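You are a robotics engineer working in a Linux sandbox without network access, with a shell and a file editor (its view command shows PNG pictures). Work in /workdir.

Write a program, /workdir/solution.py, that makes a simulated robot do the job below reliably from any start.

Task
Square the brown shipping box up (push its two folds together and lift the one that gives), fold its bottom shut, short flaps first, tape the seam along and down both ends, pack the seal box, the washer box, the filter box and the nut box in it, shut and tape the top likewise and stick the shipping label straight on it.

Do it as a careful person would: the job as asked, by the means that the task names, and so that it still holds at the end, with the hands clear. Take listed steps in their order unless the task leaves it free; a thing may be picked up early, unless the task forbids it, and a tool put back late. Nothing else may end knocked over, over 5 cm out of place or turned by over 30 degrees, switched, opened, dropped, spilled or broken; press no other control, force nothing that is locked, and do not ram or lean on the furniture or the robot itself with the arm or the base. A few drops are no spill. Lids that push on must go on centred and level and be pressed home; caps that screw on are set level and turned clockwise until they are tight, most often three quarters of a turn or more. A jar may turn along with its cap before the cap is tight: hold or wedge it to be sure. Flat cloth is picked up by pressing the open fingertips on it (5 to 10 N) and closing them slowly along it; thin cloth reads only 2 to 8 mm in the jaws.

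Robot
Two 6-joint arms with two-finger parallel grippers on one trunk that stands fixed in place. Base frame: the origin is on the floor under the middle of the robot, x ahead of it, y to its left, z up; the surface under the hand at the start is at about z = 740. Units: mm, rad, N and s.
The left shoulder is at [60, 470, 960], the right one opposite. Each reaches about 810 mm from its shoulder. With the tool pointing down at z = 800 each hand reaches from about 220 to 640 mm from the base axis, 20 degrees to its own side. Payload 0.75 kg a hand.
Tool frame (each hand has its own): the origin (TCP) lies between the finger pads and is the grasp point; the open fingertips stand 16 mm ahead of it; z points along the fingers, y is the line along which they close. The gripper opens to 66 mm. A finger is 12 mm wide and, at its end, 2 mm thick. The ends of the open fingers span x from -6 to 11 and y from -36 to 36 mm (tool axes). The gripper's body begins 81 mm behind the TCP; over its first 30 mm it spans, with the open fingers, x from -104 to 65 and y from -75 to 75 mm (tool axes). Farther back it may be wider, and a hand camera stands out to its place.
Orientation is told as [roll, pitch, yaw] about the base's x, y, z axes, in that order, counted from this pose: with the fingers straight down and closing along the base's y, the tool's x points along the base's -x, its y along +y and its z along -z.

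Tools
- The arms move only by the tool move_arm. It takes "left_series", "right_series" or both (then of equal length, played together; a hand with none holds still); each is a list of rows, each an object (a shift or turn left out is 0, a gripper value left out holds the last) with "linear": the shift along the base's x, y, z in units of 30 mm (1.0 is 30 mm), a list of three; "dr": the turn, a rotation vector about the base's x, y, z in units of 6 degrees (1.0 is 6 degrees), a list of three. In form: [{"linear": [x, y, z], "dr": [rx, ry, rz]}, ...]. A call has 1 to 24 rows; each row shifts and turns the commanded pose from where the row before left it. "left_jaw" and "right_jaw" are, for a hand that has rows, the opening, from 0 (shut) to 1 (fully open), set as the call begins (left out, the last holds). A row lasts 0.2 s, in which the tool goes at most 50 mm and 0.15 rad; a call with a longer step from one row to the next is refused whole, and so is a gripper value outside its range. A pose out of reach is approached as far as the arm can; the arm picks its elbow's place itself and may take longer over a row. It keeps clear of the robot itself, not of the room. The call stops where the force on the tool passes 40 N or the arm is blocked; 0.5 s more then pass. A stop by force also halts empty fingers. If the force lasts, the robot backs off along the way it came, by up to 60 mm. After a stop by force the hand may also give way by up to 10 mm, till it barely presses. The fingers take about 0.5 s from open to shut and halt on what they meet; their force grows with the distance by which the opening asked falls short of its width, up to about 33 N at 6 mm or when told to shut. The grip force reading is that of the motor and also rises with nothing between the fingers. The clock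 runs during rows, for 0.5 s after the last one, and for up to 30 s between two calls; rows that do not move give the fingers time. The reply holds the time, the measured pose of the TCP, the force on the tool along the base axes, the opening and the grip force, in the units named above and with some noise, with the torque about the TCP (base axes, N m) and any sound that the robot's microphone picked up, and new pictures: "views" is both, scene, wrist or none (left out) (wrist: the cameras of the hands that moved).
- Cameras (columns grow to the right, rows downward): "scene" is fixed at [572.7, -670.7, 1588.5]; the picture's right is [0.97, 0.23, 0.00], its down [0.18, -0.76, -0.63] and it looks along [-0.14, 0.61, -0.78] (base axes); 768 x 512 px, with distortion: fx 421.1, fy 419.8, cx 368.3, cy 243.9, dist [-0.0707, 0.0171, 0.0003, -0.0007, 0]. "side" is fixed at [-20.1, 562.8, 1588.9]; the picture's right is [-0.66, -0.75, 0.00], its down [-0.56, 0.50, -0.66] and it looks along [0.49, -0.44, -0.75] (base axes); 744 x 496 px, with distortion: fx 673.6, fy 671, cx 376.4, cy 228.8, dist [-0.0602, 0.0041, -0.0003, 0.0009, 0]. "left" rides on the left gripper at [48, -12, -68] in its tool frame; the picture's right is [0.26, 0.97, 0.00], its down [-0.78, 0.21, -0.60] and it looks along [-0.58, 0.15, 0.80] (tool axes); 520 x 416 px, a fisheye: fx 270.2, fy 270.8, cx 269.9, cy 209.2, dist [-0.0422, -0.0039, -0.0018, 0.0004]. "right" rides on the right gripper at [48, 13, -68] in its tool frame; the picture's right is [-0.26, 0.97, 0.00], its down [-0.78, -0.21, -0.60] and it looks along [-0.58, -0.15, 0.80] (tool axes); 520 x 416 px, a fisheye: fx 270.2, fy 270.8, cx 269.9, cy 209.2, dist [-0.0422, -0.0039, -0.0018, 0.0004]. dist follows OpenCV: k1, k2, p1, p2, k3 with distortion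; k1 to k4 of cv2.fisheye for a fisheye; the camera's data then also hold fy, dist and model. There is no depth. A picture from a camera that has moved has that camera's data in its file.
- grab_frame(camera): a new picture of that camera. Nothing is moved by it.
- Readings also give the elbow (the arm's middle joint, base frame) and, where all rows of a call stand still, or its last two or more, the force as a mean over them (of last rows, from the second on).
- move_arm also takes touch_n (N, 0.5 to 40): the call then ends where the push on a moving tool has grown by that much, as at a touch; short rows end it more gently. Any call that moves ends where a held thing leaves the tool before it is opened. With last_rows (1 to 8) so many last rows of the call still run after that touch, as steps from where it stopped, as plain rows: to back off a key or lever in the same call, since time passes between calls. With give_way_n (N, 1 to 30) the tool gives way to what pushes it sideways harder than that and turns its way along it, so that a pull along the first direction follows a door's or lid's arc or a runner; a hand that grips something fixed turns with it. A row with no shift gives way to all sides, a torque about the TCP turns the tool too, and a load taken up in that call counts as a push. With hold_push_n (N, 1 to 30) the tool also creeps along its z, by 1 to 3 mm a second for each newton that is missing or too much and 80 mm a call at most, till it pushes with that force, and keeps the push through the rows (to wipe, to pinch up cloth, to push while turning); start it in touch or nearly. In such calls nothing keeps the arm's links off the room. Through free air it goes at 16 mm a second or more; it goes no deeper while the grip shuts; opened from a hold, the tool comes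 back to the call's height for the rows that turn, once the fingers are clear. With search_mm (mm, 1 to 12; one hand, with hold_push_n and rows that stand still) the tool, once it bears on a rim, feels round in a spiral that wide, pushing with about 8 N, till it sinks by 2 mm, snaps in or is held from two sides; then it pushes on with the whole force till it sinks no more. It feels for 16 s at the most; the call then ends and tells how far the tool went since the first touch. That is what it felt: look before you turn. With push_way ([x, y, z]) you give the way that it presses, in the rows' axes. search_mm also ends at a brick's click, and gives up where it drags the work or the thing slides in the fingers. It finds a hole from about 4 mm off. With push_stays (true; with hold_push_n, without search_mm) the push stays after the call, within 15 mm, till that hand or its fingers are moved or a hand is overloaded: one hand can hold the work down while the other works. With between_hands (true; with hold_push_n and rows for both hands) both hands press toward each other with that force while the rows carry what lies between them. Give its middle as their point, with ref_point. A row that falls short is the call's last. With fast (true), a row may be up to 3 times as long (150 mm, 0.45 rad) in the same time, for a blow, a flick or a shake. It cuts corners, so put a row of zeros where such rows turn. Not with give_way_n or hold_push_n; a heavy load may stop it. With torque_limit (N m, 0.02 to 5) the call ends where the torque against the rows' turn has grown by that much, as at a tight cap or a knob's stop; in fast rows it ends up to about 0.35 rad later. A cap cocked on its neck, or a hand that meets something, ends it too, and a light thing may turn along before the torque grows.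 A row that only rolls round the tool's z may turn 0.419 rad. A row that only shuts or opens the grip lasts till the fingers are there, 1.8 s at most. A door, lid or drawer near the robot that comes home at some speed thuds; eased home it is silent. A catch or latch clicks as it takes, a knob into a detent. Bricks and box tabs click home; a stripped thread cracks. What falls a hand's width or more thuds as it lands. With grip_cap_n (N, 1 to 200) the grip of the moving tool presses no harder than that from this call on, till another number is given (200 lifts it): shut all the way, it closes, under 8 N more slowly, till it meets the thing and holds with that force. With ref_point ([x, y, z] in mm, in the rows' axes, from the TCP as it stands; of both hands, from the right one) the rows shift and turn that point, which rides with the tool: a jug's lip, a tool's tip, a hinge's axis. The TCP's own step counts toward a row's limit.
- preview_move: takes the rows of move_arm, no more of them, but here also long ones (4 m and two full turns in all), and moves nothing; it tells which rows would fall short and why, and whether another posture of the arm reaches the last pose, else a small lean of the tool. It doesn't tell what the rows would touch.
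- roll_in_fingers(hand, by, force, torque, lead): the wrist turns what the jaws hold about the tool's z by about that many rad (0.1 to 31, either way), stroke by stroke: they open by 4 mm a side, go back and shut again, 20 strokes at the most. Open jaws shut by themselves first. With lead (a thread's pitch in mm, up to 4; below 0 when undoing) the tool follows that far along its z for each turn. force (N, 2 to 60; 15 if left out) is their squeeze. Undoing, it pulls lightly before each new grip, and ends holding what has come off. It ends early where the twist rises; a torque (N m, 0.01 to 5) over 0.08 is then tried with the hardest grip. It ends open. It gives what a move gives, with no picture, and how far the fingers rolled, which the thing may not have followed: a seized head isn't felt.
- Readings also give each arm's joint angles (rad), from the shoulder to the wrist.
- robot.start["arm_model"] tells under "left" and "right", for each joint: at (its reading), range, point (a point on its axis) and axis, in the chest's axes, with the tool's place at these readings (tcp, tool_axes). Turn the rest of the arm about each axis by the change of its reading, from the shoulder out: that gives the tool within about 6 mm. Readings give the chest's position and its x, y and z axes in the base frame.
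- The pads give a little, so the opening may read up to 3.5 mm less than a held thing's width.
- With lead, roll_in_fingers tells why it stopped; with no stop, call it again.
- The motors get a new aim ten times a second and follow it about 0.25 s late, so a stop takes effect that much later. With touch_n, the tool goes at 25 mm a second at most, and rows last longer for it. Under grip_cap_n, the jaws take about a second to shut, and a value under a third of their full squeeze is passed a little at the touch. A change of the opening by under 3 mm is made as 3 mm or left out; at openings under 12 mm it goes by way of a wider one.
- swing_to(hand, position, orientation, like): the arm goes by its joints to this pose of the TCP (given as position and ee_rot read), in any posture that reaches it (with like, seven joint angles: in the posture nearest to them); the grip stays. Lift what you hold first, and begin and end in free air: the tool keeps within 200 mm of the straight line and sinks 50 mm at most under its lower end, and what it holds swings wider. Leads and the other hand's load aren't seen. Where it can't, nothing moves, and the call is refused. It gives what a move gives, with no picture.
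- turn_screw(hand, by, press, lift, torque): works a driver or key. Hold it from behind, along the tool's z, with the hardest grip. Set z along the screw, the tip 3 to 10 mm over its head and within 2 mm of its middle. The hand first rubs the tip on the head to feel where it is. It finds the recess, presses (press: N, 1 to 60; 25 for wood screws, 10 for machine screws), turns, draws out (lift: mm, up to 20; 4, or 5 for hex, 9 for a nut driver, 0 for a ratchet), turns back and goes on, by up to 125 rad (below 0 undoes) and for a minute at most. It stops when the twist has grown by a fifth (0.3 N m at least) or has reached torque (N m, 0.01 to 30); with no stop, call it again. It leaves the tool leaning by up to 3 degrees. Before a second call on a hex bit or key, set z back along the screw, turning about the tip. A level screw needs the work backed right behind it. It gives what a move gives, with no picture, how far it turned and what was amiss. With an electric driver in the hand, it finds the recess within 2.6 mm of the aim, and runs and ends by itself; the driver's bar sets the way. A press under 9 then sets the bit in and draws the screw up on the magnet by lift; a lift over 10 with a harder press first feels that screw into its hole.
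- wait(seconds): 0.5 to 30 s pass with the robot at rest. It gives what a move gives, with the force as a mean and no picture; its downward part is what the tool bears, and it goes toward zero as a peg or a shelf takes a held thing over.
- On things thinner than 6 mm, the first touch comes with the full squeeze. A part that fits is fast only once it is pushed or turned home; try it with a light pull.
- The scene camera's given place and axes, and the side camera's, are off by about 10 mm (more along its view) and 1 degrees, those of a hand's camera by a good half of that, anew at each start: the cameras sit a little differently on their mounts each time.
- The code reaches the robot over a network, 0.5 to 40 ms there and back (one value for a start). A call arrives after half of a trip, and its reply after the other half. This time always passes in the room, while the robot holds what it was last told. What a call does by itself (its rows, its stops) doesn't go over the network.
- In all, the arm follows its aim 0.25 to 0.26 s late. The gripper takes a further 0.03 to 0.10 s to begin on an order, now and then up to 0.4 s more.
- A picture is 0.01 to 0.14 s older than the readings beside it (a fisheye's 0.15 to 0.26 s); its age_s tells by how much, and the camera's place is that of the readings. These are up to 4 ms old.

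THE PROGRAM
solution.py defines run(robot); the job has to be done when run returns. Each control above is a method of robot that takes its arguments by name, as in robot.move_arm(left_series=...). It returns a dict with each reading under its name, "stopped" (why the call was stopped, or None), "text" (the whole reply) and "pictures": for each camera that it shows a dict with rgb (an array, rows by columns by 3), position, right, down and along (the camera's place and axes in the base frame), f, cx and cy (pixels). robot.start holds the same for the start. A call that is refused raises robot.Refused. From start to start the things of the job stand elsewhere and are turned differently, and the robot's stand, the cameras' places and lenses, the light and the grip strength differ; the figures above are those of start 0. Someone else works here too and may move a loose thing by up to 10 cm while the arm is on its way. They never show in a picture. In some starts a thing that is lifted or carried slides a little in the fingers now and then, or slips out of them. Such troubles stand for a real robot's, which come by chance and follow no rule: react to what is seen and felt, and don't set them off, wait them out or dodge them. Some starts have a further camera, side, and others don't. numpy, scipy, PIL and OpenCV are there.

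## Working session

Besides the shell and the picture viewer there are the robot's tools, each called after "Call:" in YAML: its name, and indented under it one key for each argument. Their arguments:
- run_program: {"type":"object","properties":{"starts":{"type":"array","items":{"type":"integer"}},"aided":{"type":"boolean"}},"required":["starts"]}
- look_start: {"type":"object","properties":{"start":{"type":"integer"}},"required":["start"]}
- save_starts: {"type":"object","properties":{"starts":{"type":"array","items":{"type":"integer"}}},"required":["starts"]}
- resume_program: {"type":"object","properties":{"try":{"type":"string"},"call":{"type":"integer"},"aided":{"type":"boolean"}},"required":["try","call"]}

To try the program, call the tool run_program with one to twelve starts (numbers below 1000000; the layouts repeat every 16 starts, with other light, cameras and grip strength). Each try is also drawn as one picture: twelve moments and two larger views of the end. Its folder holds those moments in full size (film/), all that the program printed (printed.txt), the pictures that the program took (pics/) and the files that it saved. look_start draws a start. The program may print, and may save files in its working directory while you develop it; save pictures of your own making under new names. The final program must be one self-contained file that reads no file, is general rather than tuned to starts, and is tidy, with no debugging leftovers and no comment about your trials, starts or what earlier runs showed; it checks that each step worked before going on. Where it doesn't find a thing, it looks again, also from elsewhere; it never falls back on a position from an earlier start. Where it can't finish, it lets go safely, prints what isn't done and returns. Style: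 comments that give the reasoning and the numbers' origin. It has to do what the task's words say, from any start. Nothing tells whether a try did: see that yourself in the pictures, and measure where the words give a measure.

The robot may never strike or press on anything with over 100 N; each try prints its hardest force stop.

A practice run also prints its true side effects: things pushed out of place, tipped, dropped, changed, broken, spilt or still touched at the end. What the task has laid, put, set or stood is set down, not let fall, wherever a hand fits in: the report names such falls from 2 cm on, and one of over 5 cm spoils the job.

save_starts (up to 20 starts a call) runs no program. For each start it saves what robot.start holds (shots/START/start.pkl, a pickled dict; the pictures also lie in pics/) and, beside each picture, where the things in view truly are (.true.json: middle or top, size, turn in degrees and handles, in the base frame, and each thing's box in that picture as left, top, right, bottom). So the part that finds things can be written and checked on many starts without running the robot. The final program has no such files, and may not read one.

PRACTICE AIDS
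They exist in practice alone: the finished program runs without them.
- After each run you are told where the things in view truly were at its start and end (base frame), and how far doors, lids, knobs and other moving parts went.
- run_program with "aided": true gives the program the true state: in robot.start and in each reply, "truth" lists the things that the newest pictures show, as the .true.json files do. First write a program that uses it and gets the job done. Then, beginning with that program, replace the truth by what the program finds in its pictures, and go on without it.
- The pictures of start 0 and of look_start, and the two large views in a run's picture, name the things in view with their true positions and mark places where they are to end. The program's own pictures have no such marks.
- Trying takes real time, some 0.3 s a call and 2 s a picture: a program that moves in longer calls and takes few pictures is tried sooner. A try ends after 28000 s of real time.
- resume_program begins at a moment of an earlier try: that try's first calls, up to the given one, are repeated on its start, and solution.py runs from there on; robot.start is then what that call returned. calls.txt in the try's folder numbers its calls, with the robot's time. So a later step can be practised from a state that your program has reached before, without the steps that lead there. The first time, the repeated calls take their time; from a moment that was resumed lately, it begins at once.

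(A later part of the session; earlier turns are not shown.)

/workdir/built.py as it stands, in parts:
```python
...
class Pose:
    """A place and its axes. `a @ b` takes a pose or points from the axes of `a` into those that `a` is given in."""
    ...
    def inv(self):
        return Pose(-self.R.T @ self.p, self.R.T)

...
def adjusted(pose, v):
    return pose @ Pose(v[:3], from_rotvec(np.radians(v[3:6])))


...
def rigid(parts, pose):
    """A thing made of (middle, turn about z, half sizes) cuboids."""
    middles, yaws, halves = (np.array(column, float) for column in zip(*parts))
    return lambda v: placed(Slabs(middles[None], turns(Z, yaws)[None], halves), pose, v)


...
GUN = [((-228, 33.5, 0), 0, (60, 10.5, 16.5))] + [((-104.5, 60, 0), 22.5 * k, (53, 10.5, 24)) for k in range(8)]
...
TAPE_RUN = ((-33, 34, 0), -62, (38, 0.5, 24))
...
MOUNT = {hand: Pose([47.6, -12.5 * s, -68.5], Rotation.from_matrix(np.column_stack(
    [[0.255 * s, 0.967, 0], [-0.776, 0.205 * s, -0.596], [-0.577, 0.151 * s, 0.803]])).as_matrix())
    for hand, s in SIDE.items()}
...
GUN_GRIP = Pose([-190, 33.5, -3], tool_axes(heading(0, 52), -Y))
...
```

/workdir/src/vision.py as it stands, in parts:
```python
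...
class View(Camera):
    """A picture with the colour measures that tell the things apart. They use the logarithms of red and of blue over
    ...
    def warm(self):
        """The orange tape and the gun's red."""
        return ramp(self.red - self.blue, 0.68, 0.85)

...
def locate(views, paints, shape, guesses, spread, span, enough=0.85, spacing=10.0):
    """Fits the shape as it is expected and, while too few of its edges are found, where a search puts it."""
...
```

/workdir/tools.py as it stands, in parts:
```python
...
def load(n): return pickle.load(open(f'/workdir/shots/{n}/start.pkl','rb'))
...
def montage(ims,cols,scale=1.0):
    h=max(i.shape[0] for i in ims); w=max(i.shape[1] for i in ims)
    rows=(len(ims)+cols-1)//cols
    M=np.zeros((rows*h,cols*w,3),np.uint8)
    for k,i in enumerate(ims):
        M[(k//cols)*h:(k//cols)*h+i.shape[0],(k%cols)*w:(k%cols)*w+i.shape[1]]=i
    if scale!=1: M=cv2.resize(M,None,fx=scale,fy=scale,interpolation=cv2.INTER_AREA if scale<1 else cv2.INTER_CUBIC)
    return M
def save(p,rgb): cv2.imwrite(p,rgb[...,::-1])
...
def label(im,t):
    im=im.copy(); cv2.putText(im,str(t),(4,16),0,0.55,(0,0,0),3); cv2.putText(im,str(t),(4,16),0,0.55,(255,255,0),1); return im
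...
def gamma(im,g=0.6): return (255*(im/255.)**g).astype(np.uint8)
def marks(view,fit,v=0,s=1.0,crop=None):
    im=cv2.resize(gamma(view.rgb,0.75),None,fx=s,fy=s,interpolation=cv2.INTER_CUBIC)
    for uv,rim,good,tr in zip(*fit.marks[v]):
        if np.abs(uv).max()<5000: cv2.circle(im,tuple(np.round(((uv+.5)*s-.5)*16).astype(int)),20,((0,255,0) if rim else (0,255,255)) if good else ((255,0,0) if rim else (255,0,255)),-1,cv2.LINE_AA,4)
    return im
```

View /workdir/runs/107_start309/film.png

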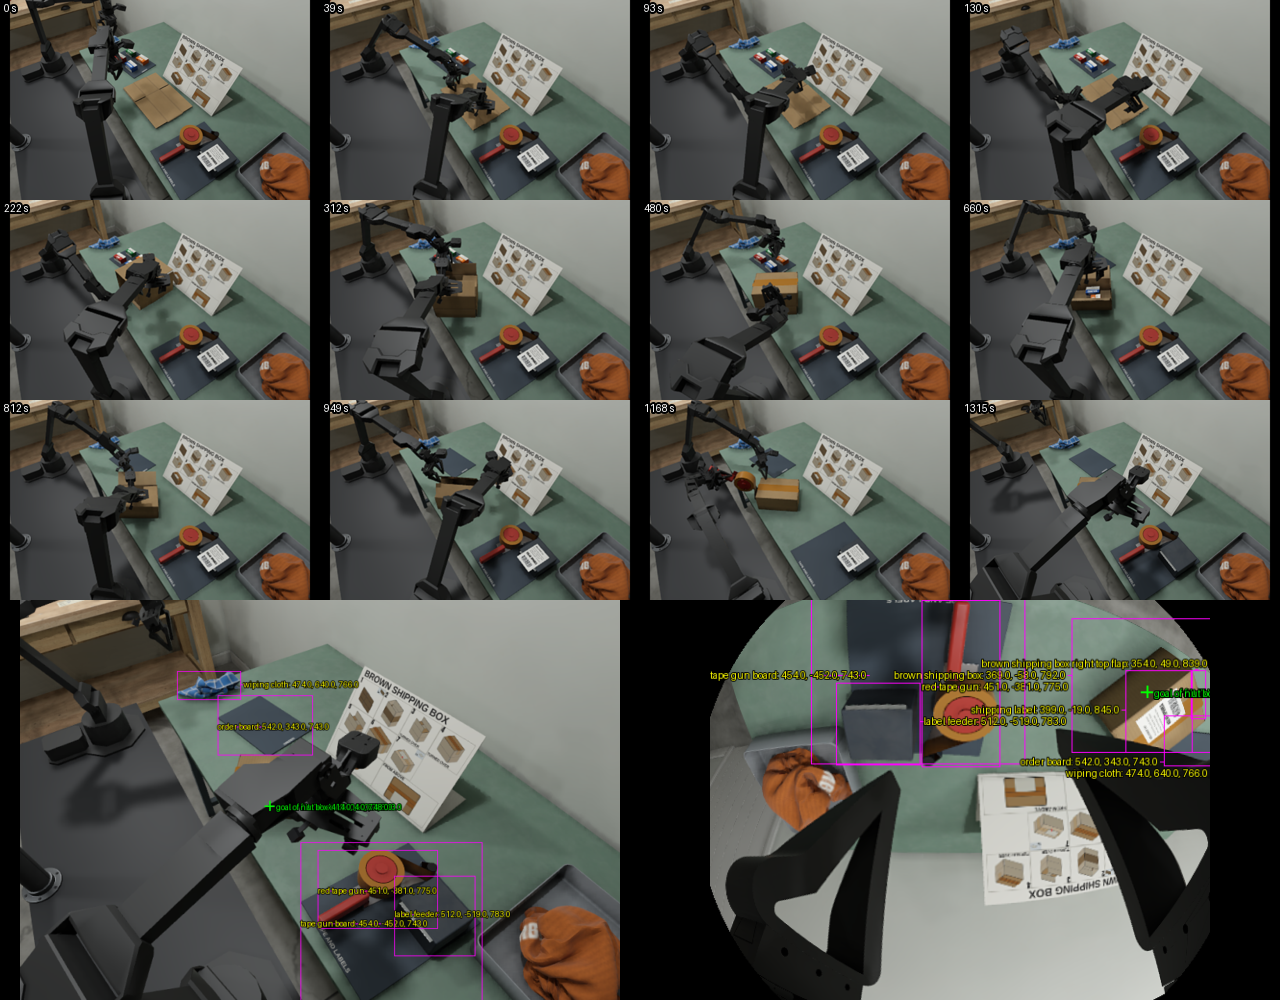

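```bash
cd /workdir; cat > tmp/proof.py <<'E'
import sys,glob,re,os,json
sys.path.insert(0,'/workdir')
from dev2 import *
from tools import *
def grabs(run):
    G=[]
    for f in sorted(glob.glob(run+'/pics/*.png'),key=lambda f:int(os.path.basename(f).split('_')[0])): G.append((int(os.path.basename(f).split('_')[0]),f))
    T={int(l.split()[0]):float(l.split()[1]) for l in open(run+'/calls.txt') if l[0].isdigit()}
    G=[g for g in G if g[0]>0]; calls=[int(l.split()[0]) for l in open(run+'/calls.txt') if 'grab_frame' in l]
    assert len(calls)==len(G),(len(calls),len(G))
    return [(T[c],f,c) for c,(_,f) in zip(calls,G)]
def done(run): return {m.group(2):float(m.group(1)) for m in re.finditer(r'Done after (\d+) s: (.*)\.',open(run+'/printed.txt').read())}
if __name__=='__main__':
    runs=sorted(glob.glob('/workdir/runs/%s_*'%sys.argv[1]))[int(sys.argv[2]):int(sys.argv[3])]; ims=[]
    for run in runs:
        G,D=grabs(run),done(run); sel=[]
        for k,n in (('tape the bottom',2),('pack the four small boxes',2),('tape the top',2),('stick the label on',1)):
            g=[f for t,f,c in G if t<=D.get(k,1e9)+0.6][-n:]; sel+=g[:1] if k[0]=='p' else g
        for f in sel: ims.append(label(cv2.resize(gamma(cv2.imread(f)[...,::-1],0.75)[0:320,70:450],None,fx=0.72,fy=0.72,interpolation=cv2.INTER_AREA),run[-3:]))
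    save('/workdir/tmp/v%s.png'%sys.argv[2],montage(ims,6))
E
./py tmp/proof.py 107 0 6; ./py tmp/proof.py 107 6 12
```

```text
(no output)
```

View /workdir/tmp/v0.png

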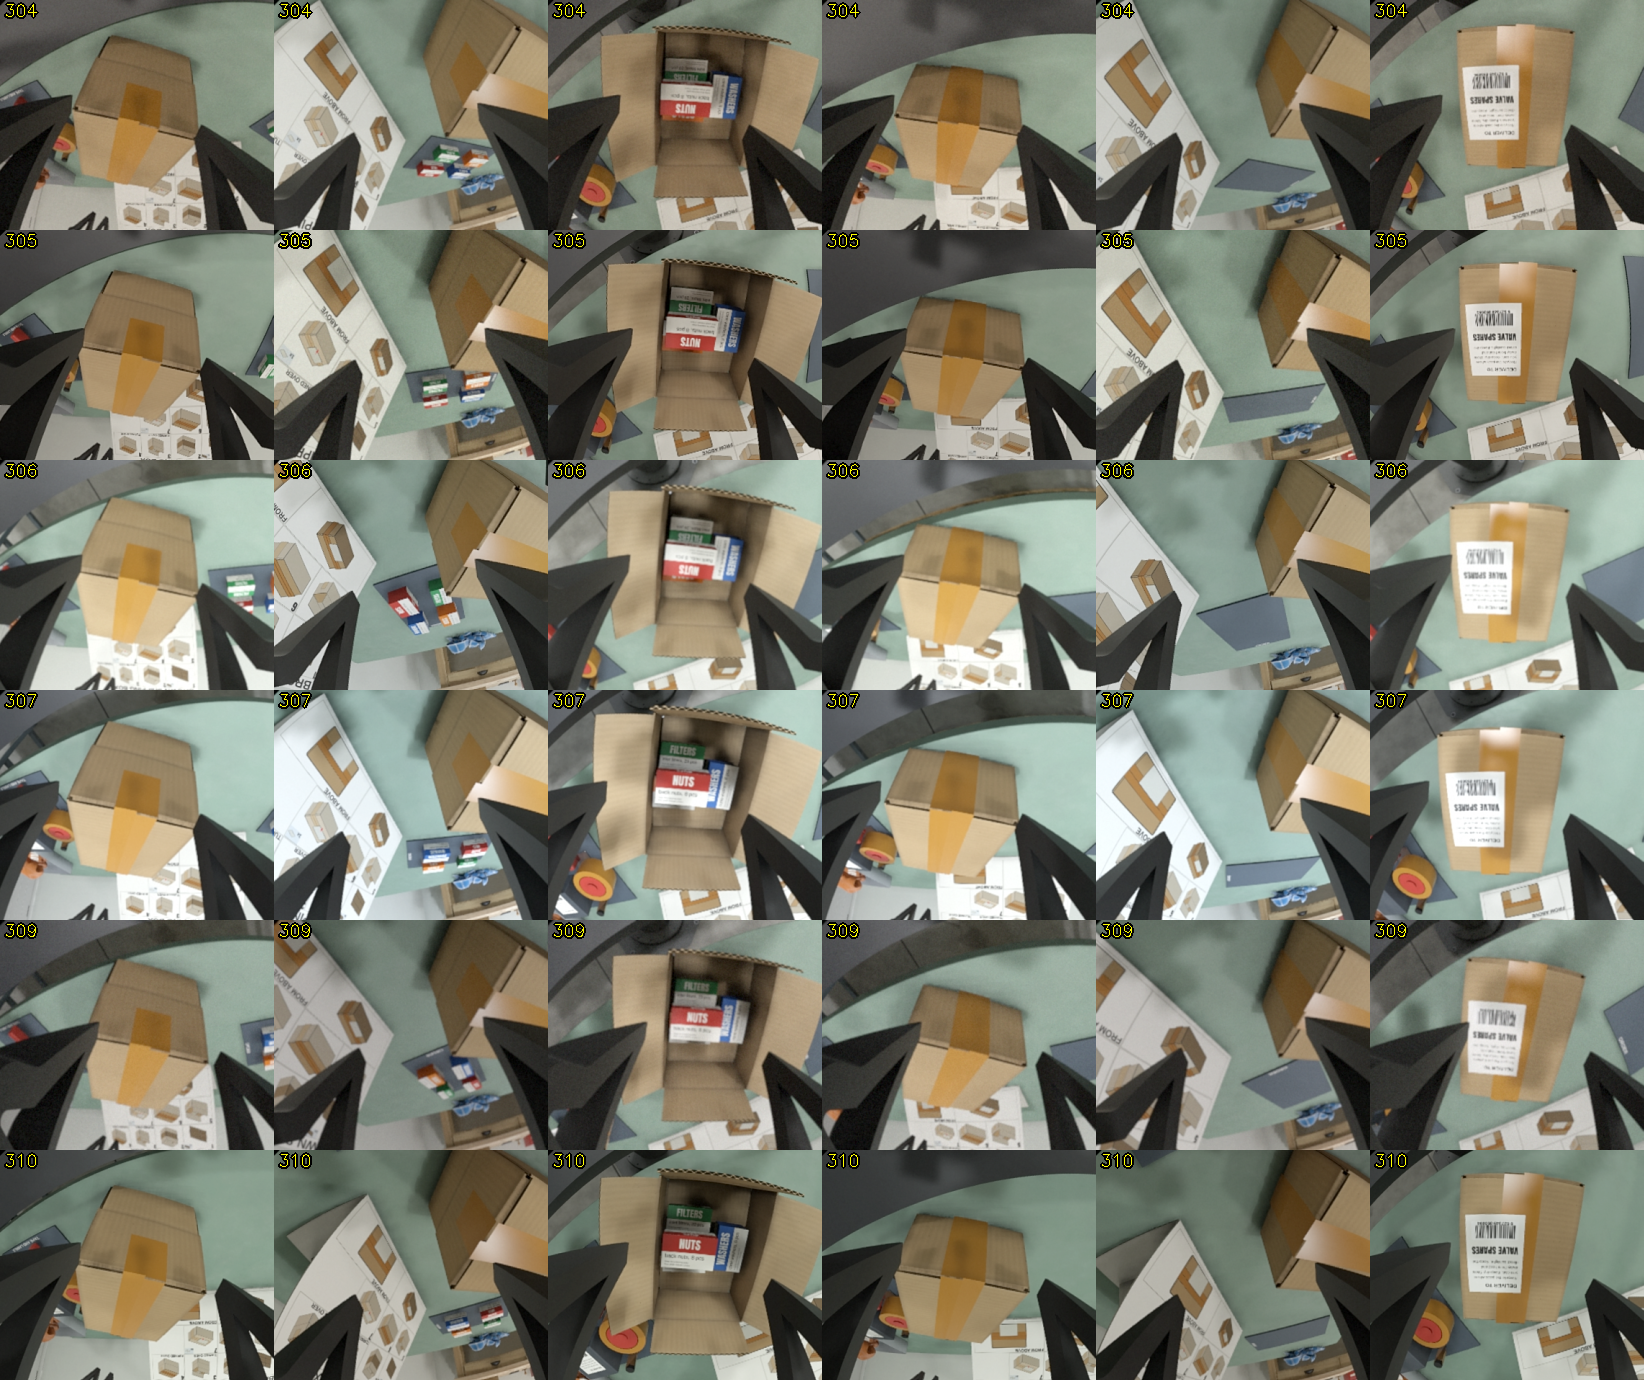

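View /workdir/tmp/v6.png

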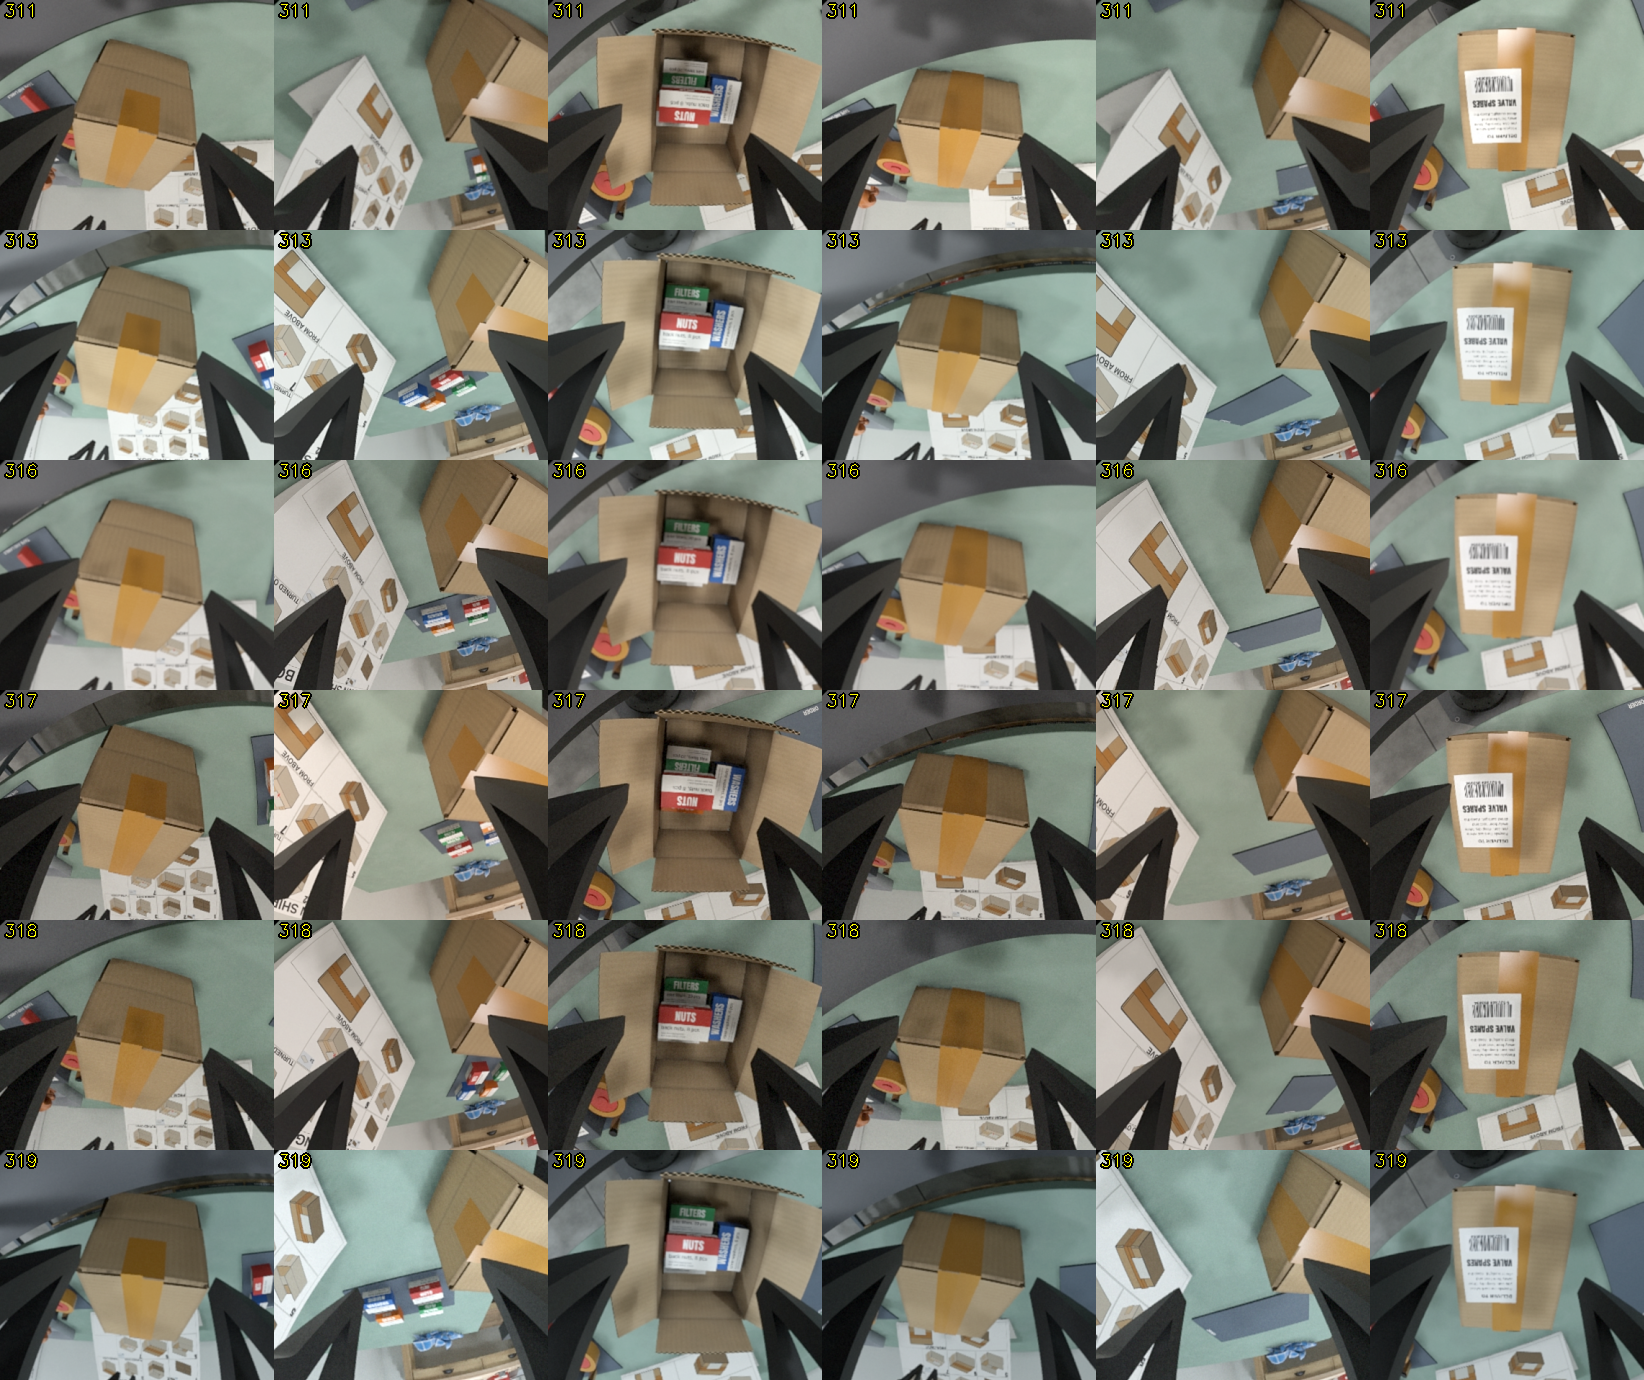

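```bash
cd /workdir; for b in 09{4,5,6,7,8,9} 10{0,1,2,3,4,5,6}; do n=$(grep -l "=== fold2" runs/${b}_*/log.txt 2>/dev/null | xargs -r grep -l "^holds" | wc -l); echo "$b packed:$n $(grep -H HEARD runs/${b}_*/log.txt | sed 's/runs.[0-9]*_start//; s/.log.txt: *HEARD//' | cut -c1-60 | tr '\n' '|')"; done
cat > tmp/seq.py <<'E'
import sys
sys.path.insert(0,'/workdir/tmp')
from proof import *
run=glob.glob('/workdir/runs/'+sys.argv[1])[0]; a,b=float(sys.argv[2]),float(sys.argv[3]); s=float(sys.argv[4]); cols=int(sys.argv[5]); cam=sys.argv[6] if len(sys.argv)>6 else ''
ims=[label(cv2.resize(gamma(cv2.imread(f)[...,::-1],0.75),None,fx=s,fy=s,interpolation=cv2.INTER_AREA),'%d %.0fs %s'%(c,t,f.split('_')[-1][0])) for t,f,c in grabs(run) if a<=t<=b and cam in f]
save('/workdir/tmp/v.png',montage(ims,cols))
E
./py tmp/seq.py 107_start319 350 690 0.5 7
```

```text
094 packed:0 
095 packed:0 
096 packed:0 
097 packed:2 167 stopped in row 5 (right hand): the held thing left the t|
098 packed:0 
099 packed:0 167 stopped in row 5 (right hand): the held thing left the t|
100 packed:0 
101 packed:0 
102 packed:10 196 stopped in row 16 (right hand): the held thing left the |
103 packed:0 
104 packed:0 
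105 packed:0 
106 packed:12 208 stopped in row 5 (right hand): the held thing left the t|220 stopped in row 5 (right hand): the held thing left the t|221 stopped in row 5 (left hand): the held thing left the to|223 heard: thud|223 stopped in row 5 (left hand): the held thing left the to|
```

View /workdir/tmp/v.png

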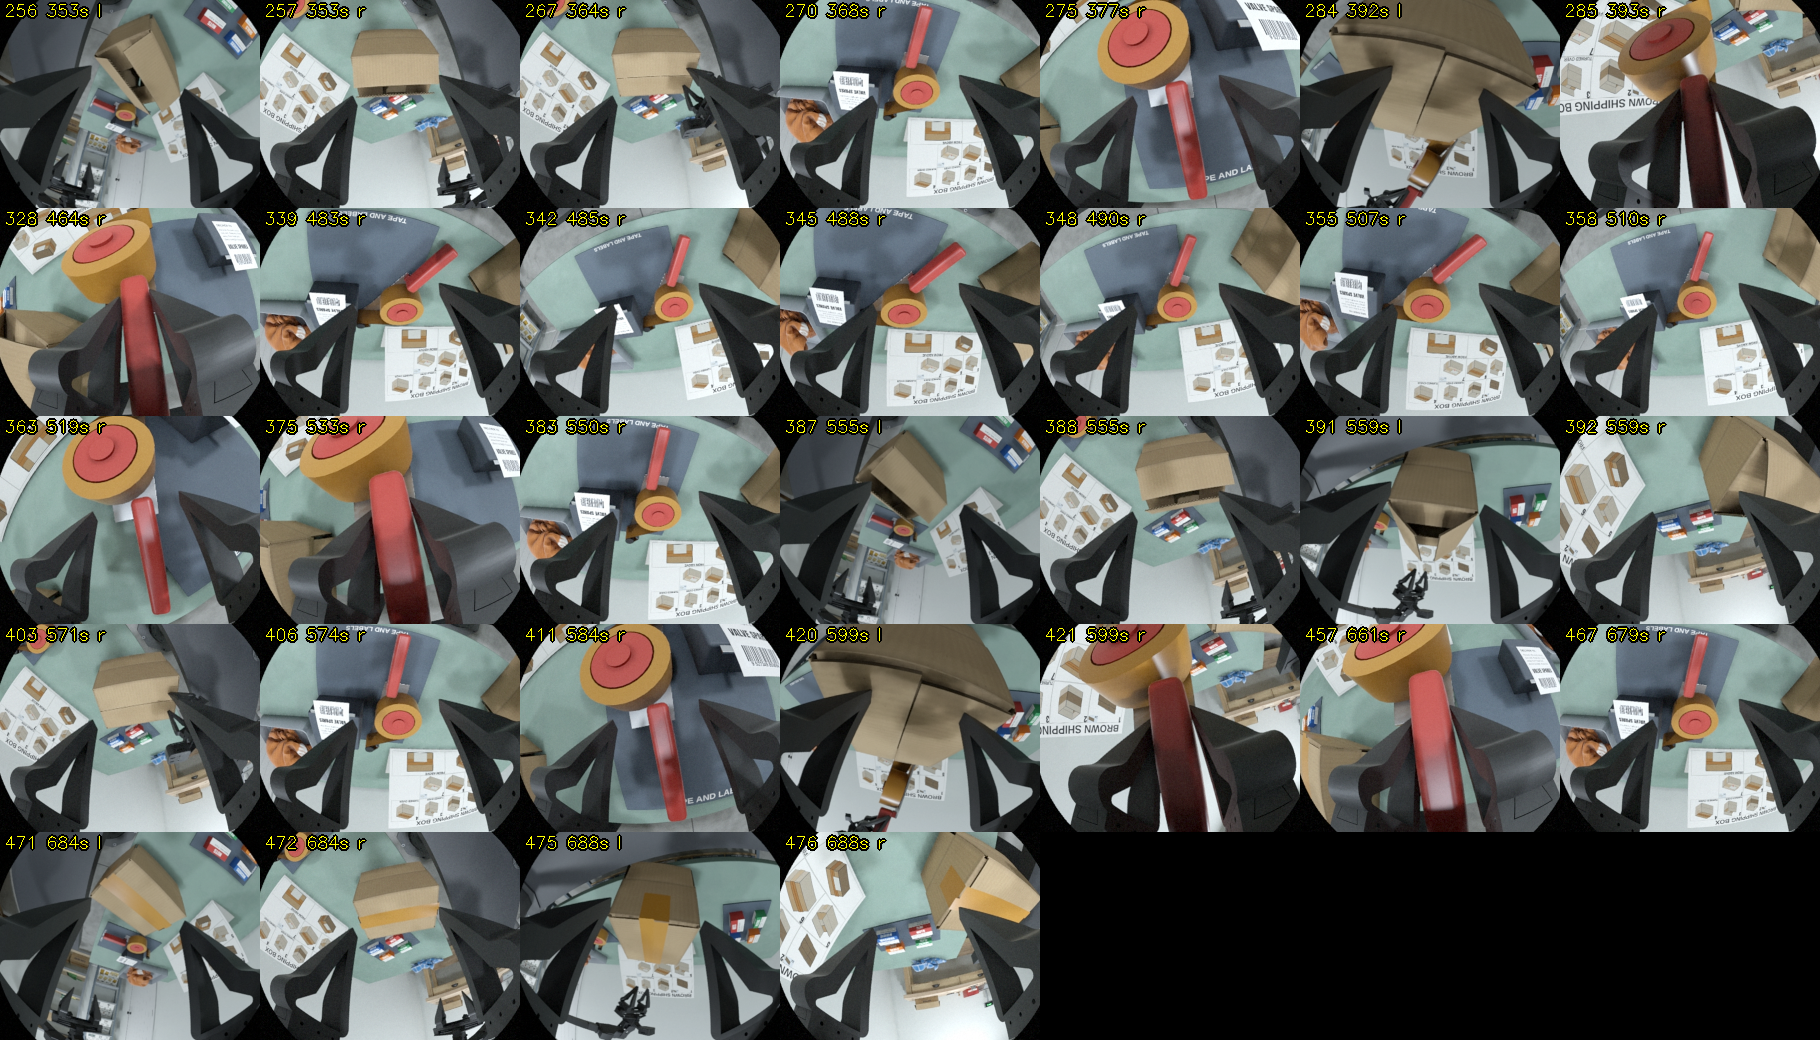

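```bash
cd /workdir; ./py tmp/seq.py 107_start309 855 1211 0.45 8; sed -n '283,340p' runs/107_start319/calls.txt | awk '{printf "%s:%s%s ", $1,$2,($4=="move_arm"?"":"("substr($4,1,1)")")}'; echo; sed -n '420,468p' runs/107_start319/calls.txt | awk '{printf "%s:%s%s ", $1,$2,($4=="move_arm"?"":"("substr($4,1,1)")")}'
```

```text
283:392.5(w) 284:392.5(g) 285:392.6(g) 286:394.0 287:394.7 288:396.6 289:398.3 290:399.6 291:401.2 292:402.9 293:404.4 294:406.1 295:408.6 296:411.5 297:413.4 298:415.7 299:416.5 300:417.4 301:418.1 302:418.9 303:420.8 304:423.3 305:426.4 306:429.1 307:431.8 308:432.5 309:433.2 310:434.9 311:436.2 312:437.5 313:438.8 314:440.1 315:441.4 316:442.7 317:444.0 318:445.3 319:446.9 320:449.4 321:450.7 322:452.2 323:453.7 324:455.6 325:457.5 326:462.4 327:463.5(w) 328:463.5(g) 329:466.5 330:467.4 331:469.3 332:470.2 333:471.1 334:471.8 335:473.3 336:476.6 337:481.6 338:482.6(w) 339:482.6(g) 340:484.0 
420:598.9(g) 421:599.0(g) 422:600.5 423:601.2 424:602.1 425:604.0 426:605.7 427:607.0 428:608.6 429:610.3 430:611.9 431:613.6 432:616.1 433:619.0 434:620.9 435:623.0 436:623.8 437:624.5 438:626.4 439:628.9 440:631.8 441:634.5 442:637.5 443:638.2 444:638.9 445:640.4 446:641.8 447:643.0 448:644.6 449:646.5 450:647.8 451:649.3 452:650.8 453:652.7 454:654.6 455:659.8 456:660.8(w) 457:660.8(g) 458:663.8 459:664.7 460:665.4 461:666.1 462:668.0 463:669.5 464:672.8 465:677.7 466:678.8(w) 467:678.8(g) 468:679.9 
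```

View /workdir/tmp/v.png

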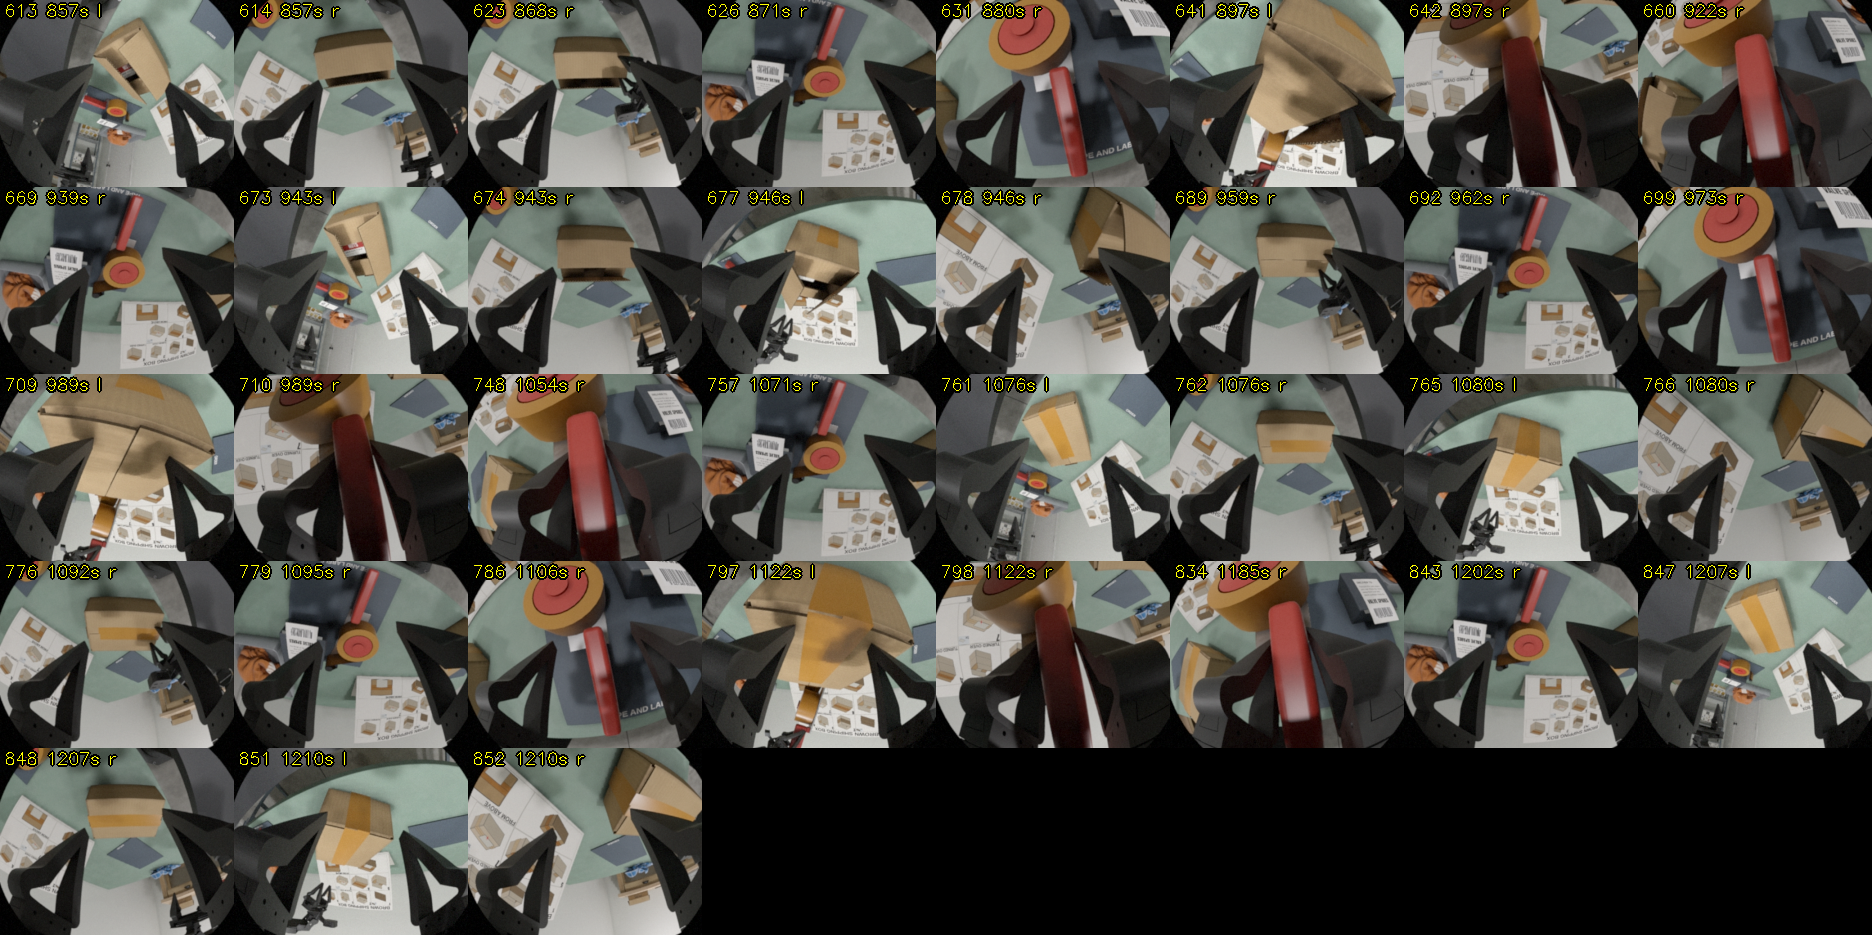

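```bash
cd /workdir; cat > tmp/pk.py <<'E'
import sys
sys.path.insert(0,'/workdir/tmp')
from proof import *
ims=[]
for a in sys.argv[3:]:
    r,cs=a.split(':'); G={c:f for t,f,c in grabs(glob.glob('/workdir/runs/*'+r)[-1] if '_' not in r else '/workdir/runs/'+r)}
    ims+=[label(cv2.resize(gamma(cv2.imread(G[int(c)])[...,::-1],0.7),None,fx=float(sys.argv[1]),fy=float(sys.argv[1]),interpolation=cv2.INTER_AREA),r[-3:]+':'+c) for c in cs.split(',')]
save('/workdir/tmp/v.png',montage(ims,int(sys.argv[2])))
E
./py tmp/pk.py 0.9 4 107_start309:613,614,623,641 107_start319:275,284,285,328,411,420,421,457
```

```text
(no output)
```

View /workdir/tmp/v.png

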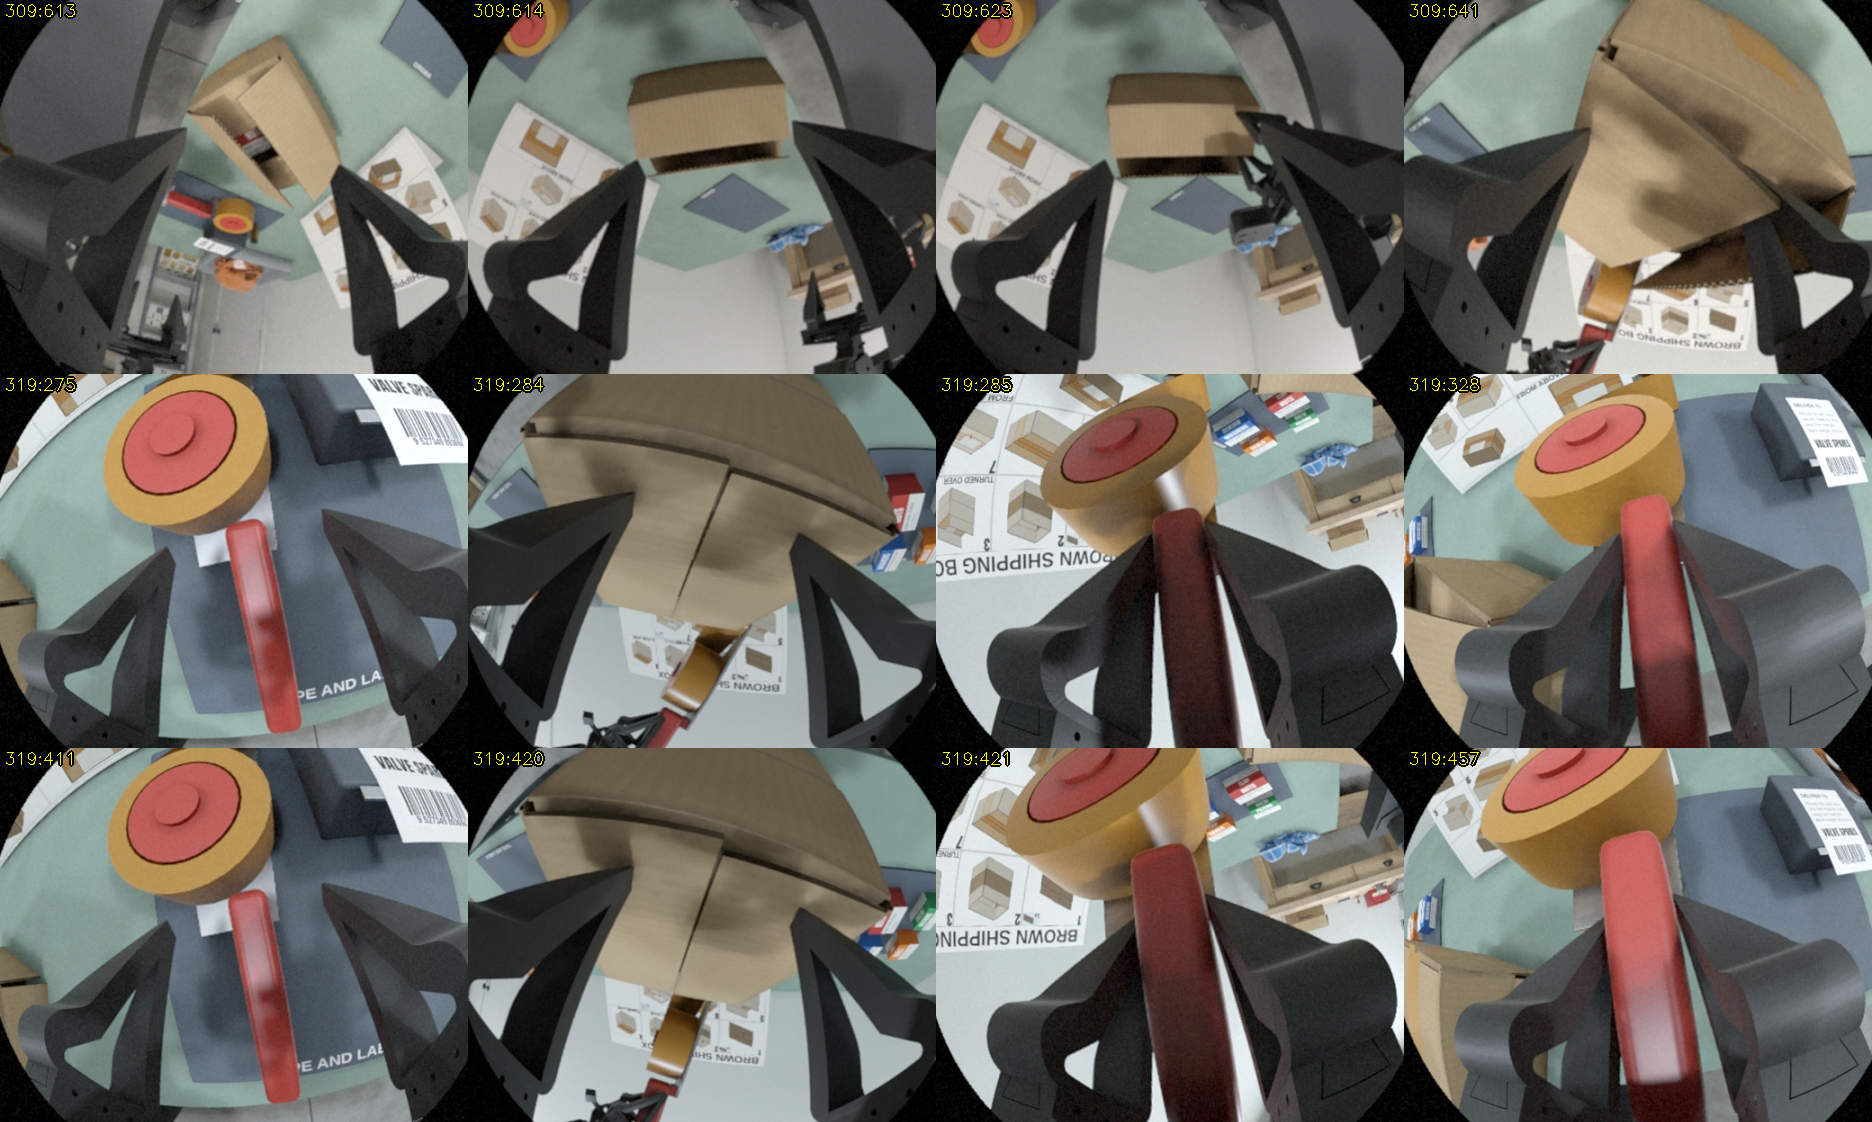

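```bash
cd /workdir; cat > tmp/gp.py <<'E'
import sys
sys.path.insert(0,'/workdir/tmp')
from proof import *
from main import *
def vw(f):
    pic=json.load(open(f[:-4]+'.json')); pic['rgb']=cv2.imread(f)[...,::-1].copy(); return View(pic,(1.5,0.3))
def right_view(run,c):
    G={c:f for t,f,c in grabs('/workdir/runs/'+run)}; v=vw(G[c]); v.pose=MOUNT['right']
    return v
if __name__=='__main__':
  ims=[]
  for run,cs in (('107_start319',(285,328,375,421,457)),('107_start309',(642,660,710,748,798))):
    for c in cs:
        v=right_view(run,c); handle=GUN_GRIP.inv()@Pose(GUN_GRIP.p); parts=[(p-GUN_GRIP.p,yaw,half) for p,yaw,half in GUN+[TAPE_RUN]]
        for spread,gs in (([5,1,5,2,8,1.5],[[0,0,0,0,d,0] for d in (0,-6,6,-12)]),([12,1,12,4,10,3],[[x,0,z,0,d,0] for x,z in ((0,0),(10,-12),(20,0),(0,-18)) for d in (0,10,-10)])):
            fit=locate([v],[v.warm()],rigid(parts,handle),gs,spread,np.zeros(6),enough=0.8)
            G=Pose(GUN_GRIP.p)@adjusted(handle,fit.x).inv()
            print(run[-3:],c,'q%.2f n%d'%(fit.quality,fit.found),f0(fit.x),'grip',f1(G.p),'delta %.1f'%np.degrees(np.arctan2(-G.R[2,2],G.R[0,2])))
            if c in (285,328,421):
                im=gamma(v.rgb,0.7).copy(); uv,rim,good,tr=fit.marks[0]
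                for p,g in zip(uv,good): cv2.circle(im,(int(p[0]),int(p[1])),2,(0,255,0) if g else (0,0,255),-1)
                ims.append(label(im,str(c)))
  save('/workdir/tmp/v.png',montage(ims,3))
E
./py tmp/gp.py; grep -h -A2 "the grip q" runs/106*/log.txt | grep "the grip\|grip p\|seen grip" | cut -c1-90 | head -48
```

```text
319 285 q0.26 n12 [-2 -0 1 -1 5 -0] grip [-188.3 33.6 -3.5] delta 47.3
319 285 q0.26 n12 [15 -0 -14 -1 6 -2] grip [-206.3 32.8 9.5] delta 45.8
319 328 q0.29 n12 [4 -0 1 0 3 -1] grip [-194.2 33.7 -3.7] delta 49.4
319 328 q0.31 n19 [-0 0 -17 2 10 -1] grip [-192.9 34.1 13.4] delta 41.5
319 375 q0.75 n38 [-2 -0 -4 1 14 1] grip [-189.1 33.6 1.0] delta 38.3
319 375 q0.75 n44 [-2 -0 -5 1 13 1] grip [-189.1 33.6 2.4] delta 38.5
319 421 q0.24 n11 [6 -0 -0 0 -2 0] grip [-195.7 33.6 -2.5] delta 54.2
319 421 q0.43 n20 [7 0 -12 -1 14 -1] grip [-199.1 33.1 6.8] delta 38.4
319 457 q0.55 n28 [4 -0 -6 0 13 -0] grip [-195.1 33.6 1.8] delta 39.5
319 457 q0.59 n30 [4 0 -8 1 12 -1] grip [-195.4 33.3 3.9] delta 39.7
309 642 q0.28 n15 [0 -0 -3 1 6 1] grip [-190.7 34.0 -0.1] delta 45.7
309 642 q0.42 n20 [6 -0 -13 -1 9 -1] grip [-198.3 33.2 8.8] delta 42.6
309 660 q0.64 n30 [6 -1 -2 1 11 0] grip [-196.0 34.2 -2.1] delta 40.8
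309 660 q0.60 n29 [8 -0 -3 1 12 1] grip [-198.0 34.1 -1.7] delta 39.9
309 710 q0.39 n18 [6 -1 -2 0 10 1] grip [-196.4 34.1 -2.1] delta 42.4
309 710 q0.48 n23 [4 -0 -14 -1 9 -1] grip [-195.6 33.2 10.2] delta 43.4
309 748 q0.54 n21 [5 -0 -4 0 12 -1] grip [-195.5 33.8 -0.4] delta 40.0
309 748 q0.56 n28 [6 -0 -4 1 13 -1] grip [-196.7 33.9 0.1] delta 39.5
309 798 q0.34 n18 [6 -1 -3 0 6 0] grip [-195.9 34.1 -0.4] delta 45.9
309 798 q0.45 n22 [2 0 -16 -1 9 -1] grip [-194.1 32.9 12.3] delta 42.7
  see#26 the grip q0.48 n45 [5 0 -1 0 11 0] | 
   seen grip [-194.8 33.4 -2.9] delta 41.1 twist -0.2
   grip p [-196.2 37.3 -3.3] delta 38.6 twist 0.8 w 21.8
  see#27 the grip q0.53 n24 [2 0 0 -0 1 -1] | 
  see#61 the grip q0.51 n55 [6 0 -1 -0 13 0] | 
   seen grip [-196.2 33.5 -3.0] delta 39.5 twist 0.1
   grip p [-196.9 37.1 -2.3] delta 38.7 twist 0.7 w 21.8
  see#62 the grip q0.53 n25 [1 -0 -4 -0 2 0] | 
  see#28 the grip q0.55 n55 [1 -0 -1 0 15 1] | 
   seen grip [-191.5 33.6 -2.3] delta 37.3 twist -0.4
   grip p [-191.6 34.2 -4.4] delta 36.4 twist -0.1 w 21.6
  see#29 the grip q0.66 n31 [3 -0 -0 -1 1 -0] | 
  see#63 the grip q0.56 n55 [3 -0 -3 0 14 1] | 
   seen grip [-193.5 33.8 -1.3] delta 38.0 twist -0.8
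   grip p [-193.7 34.4 -4.9] delta 36.5 twist 0.1 w 21.6
  see#64 the grip q0.67 n30 [3 -0 1 -1 1 -1] | 
  see#28 the grip q0.58 n58 [1 0 -0 0 12 0] | 
   seen grip [-191.0 33.4 -3.2] delta 39.8 twist -0.2
   grip p [-192.5 38.1 2.3] delta 38.6 twist -0.3 w 22.0
  see#29 the grip q0.44 n19 [5 -0 -0 -1 1 -1] | 
  see#63 the grip q0.58 n54 [6 0 2 -1 14 0] | 
   seen grip [-195.1 33.5 -6.4] delta 38.0 twist 0.5
   grip p [-196.7 37.8 2.8] delta 37.9 twist -0.7 w 21.7
  see#64 the grip q0.50 n18 [4 -0 -0 -0 0 -1] | 
  see#22 the grip q0.53 n52 [2 -0 -3 1 10 0] | 
   seen grip [-192.1 33.6 0.1] delta 42.4 twist -0.7
   grip p [-192.7 36.4 -2.7] delta 40.1 twist -0.3 w 21.6
  see#23 the grip q0.64 n30 [3 0 2 -0 4 -1] | 
  see#57 the grip q0.45 n44 [3 0 -4 0 11 0] | 
   seen grip [-194.0 33.4 0.5] delta 41.3 twist -0.1
   grip p [-194.7 35.9 -4.3] delta 38.2 twist -0.2 w 21.6
  see#58 the grip q0.65 n30 [3 -0 4 0 2 -1] | 
  see#23 the grip q0.41 n41 [2 -0 -5 -0 13 1] | 
   seen grip [-192.7 33.5 1.5] delta 38.7 twist -0.0
   grip p [-191.2 35.4 -13.8] delta 37.3 twist 0.5 w 21.8
  see#24 the grip q0.55 n23 [4 0 3 -0 0 -2] | 
  see#58 the grip q0.49 n52 [3 0 -1 -1 14 0] | 
   seen grip [-193.0 33.4 -3.2] delta 37.6 twist 0.3
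   grip p [-191.2 35.7 -14.4] delta 37.6 twist -0.3 w 21.8
  see#59 the grip q0.52 n23 [4 0 -1 -0 -2 -1] | 
  see#23 the grip q0.52 n53 [3 -0 -2 0 14 0] | 
   seen grip [-193.7 33.6 -1.7] delta 37.8 twist -0.6
   grip p [-194.7 39.4 2.7] delta 36.4 twist 0.2 w 21.8
  see#24 the grip q0.59 n32 [3 -0 -0 -0 1 -1] | 
  see#58 the grip q0.49 n56 [7 0 0 0 11 0] | 
   seen grip [-196.7 33.4 -4.5] delta 41.4 twist -0.3
   grip p [-197.0 38.7 -1.7] delta 39.6 twist 0.2 w 21.8
  see#59 the grip q0.60 n29 [5 -0 2 -0 1 -1] | 
```

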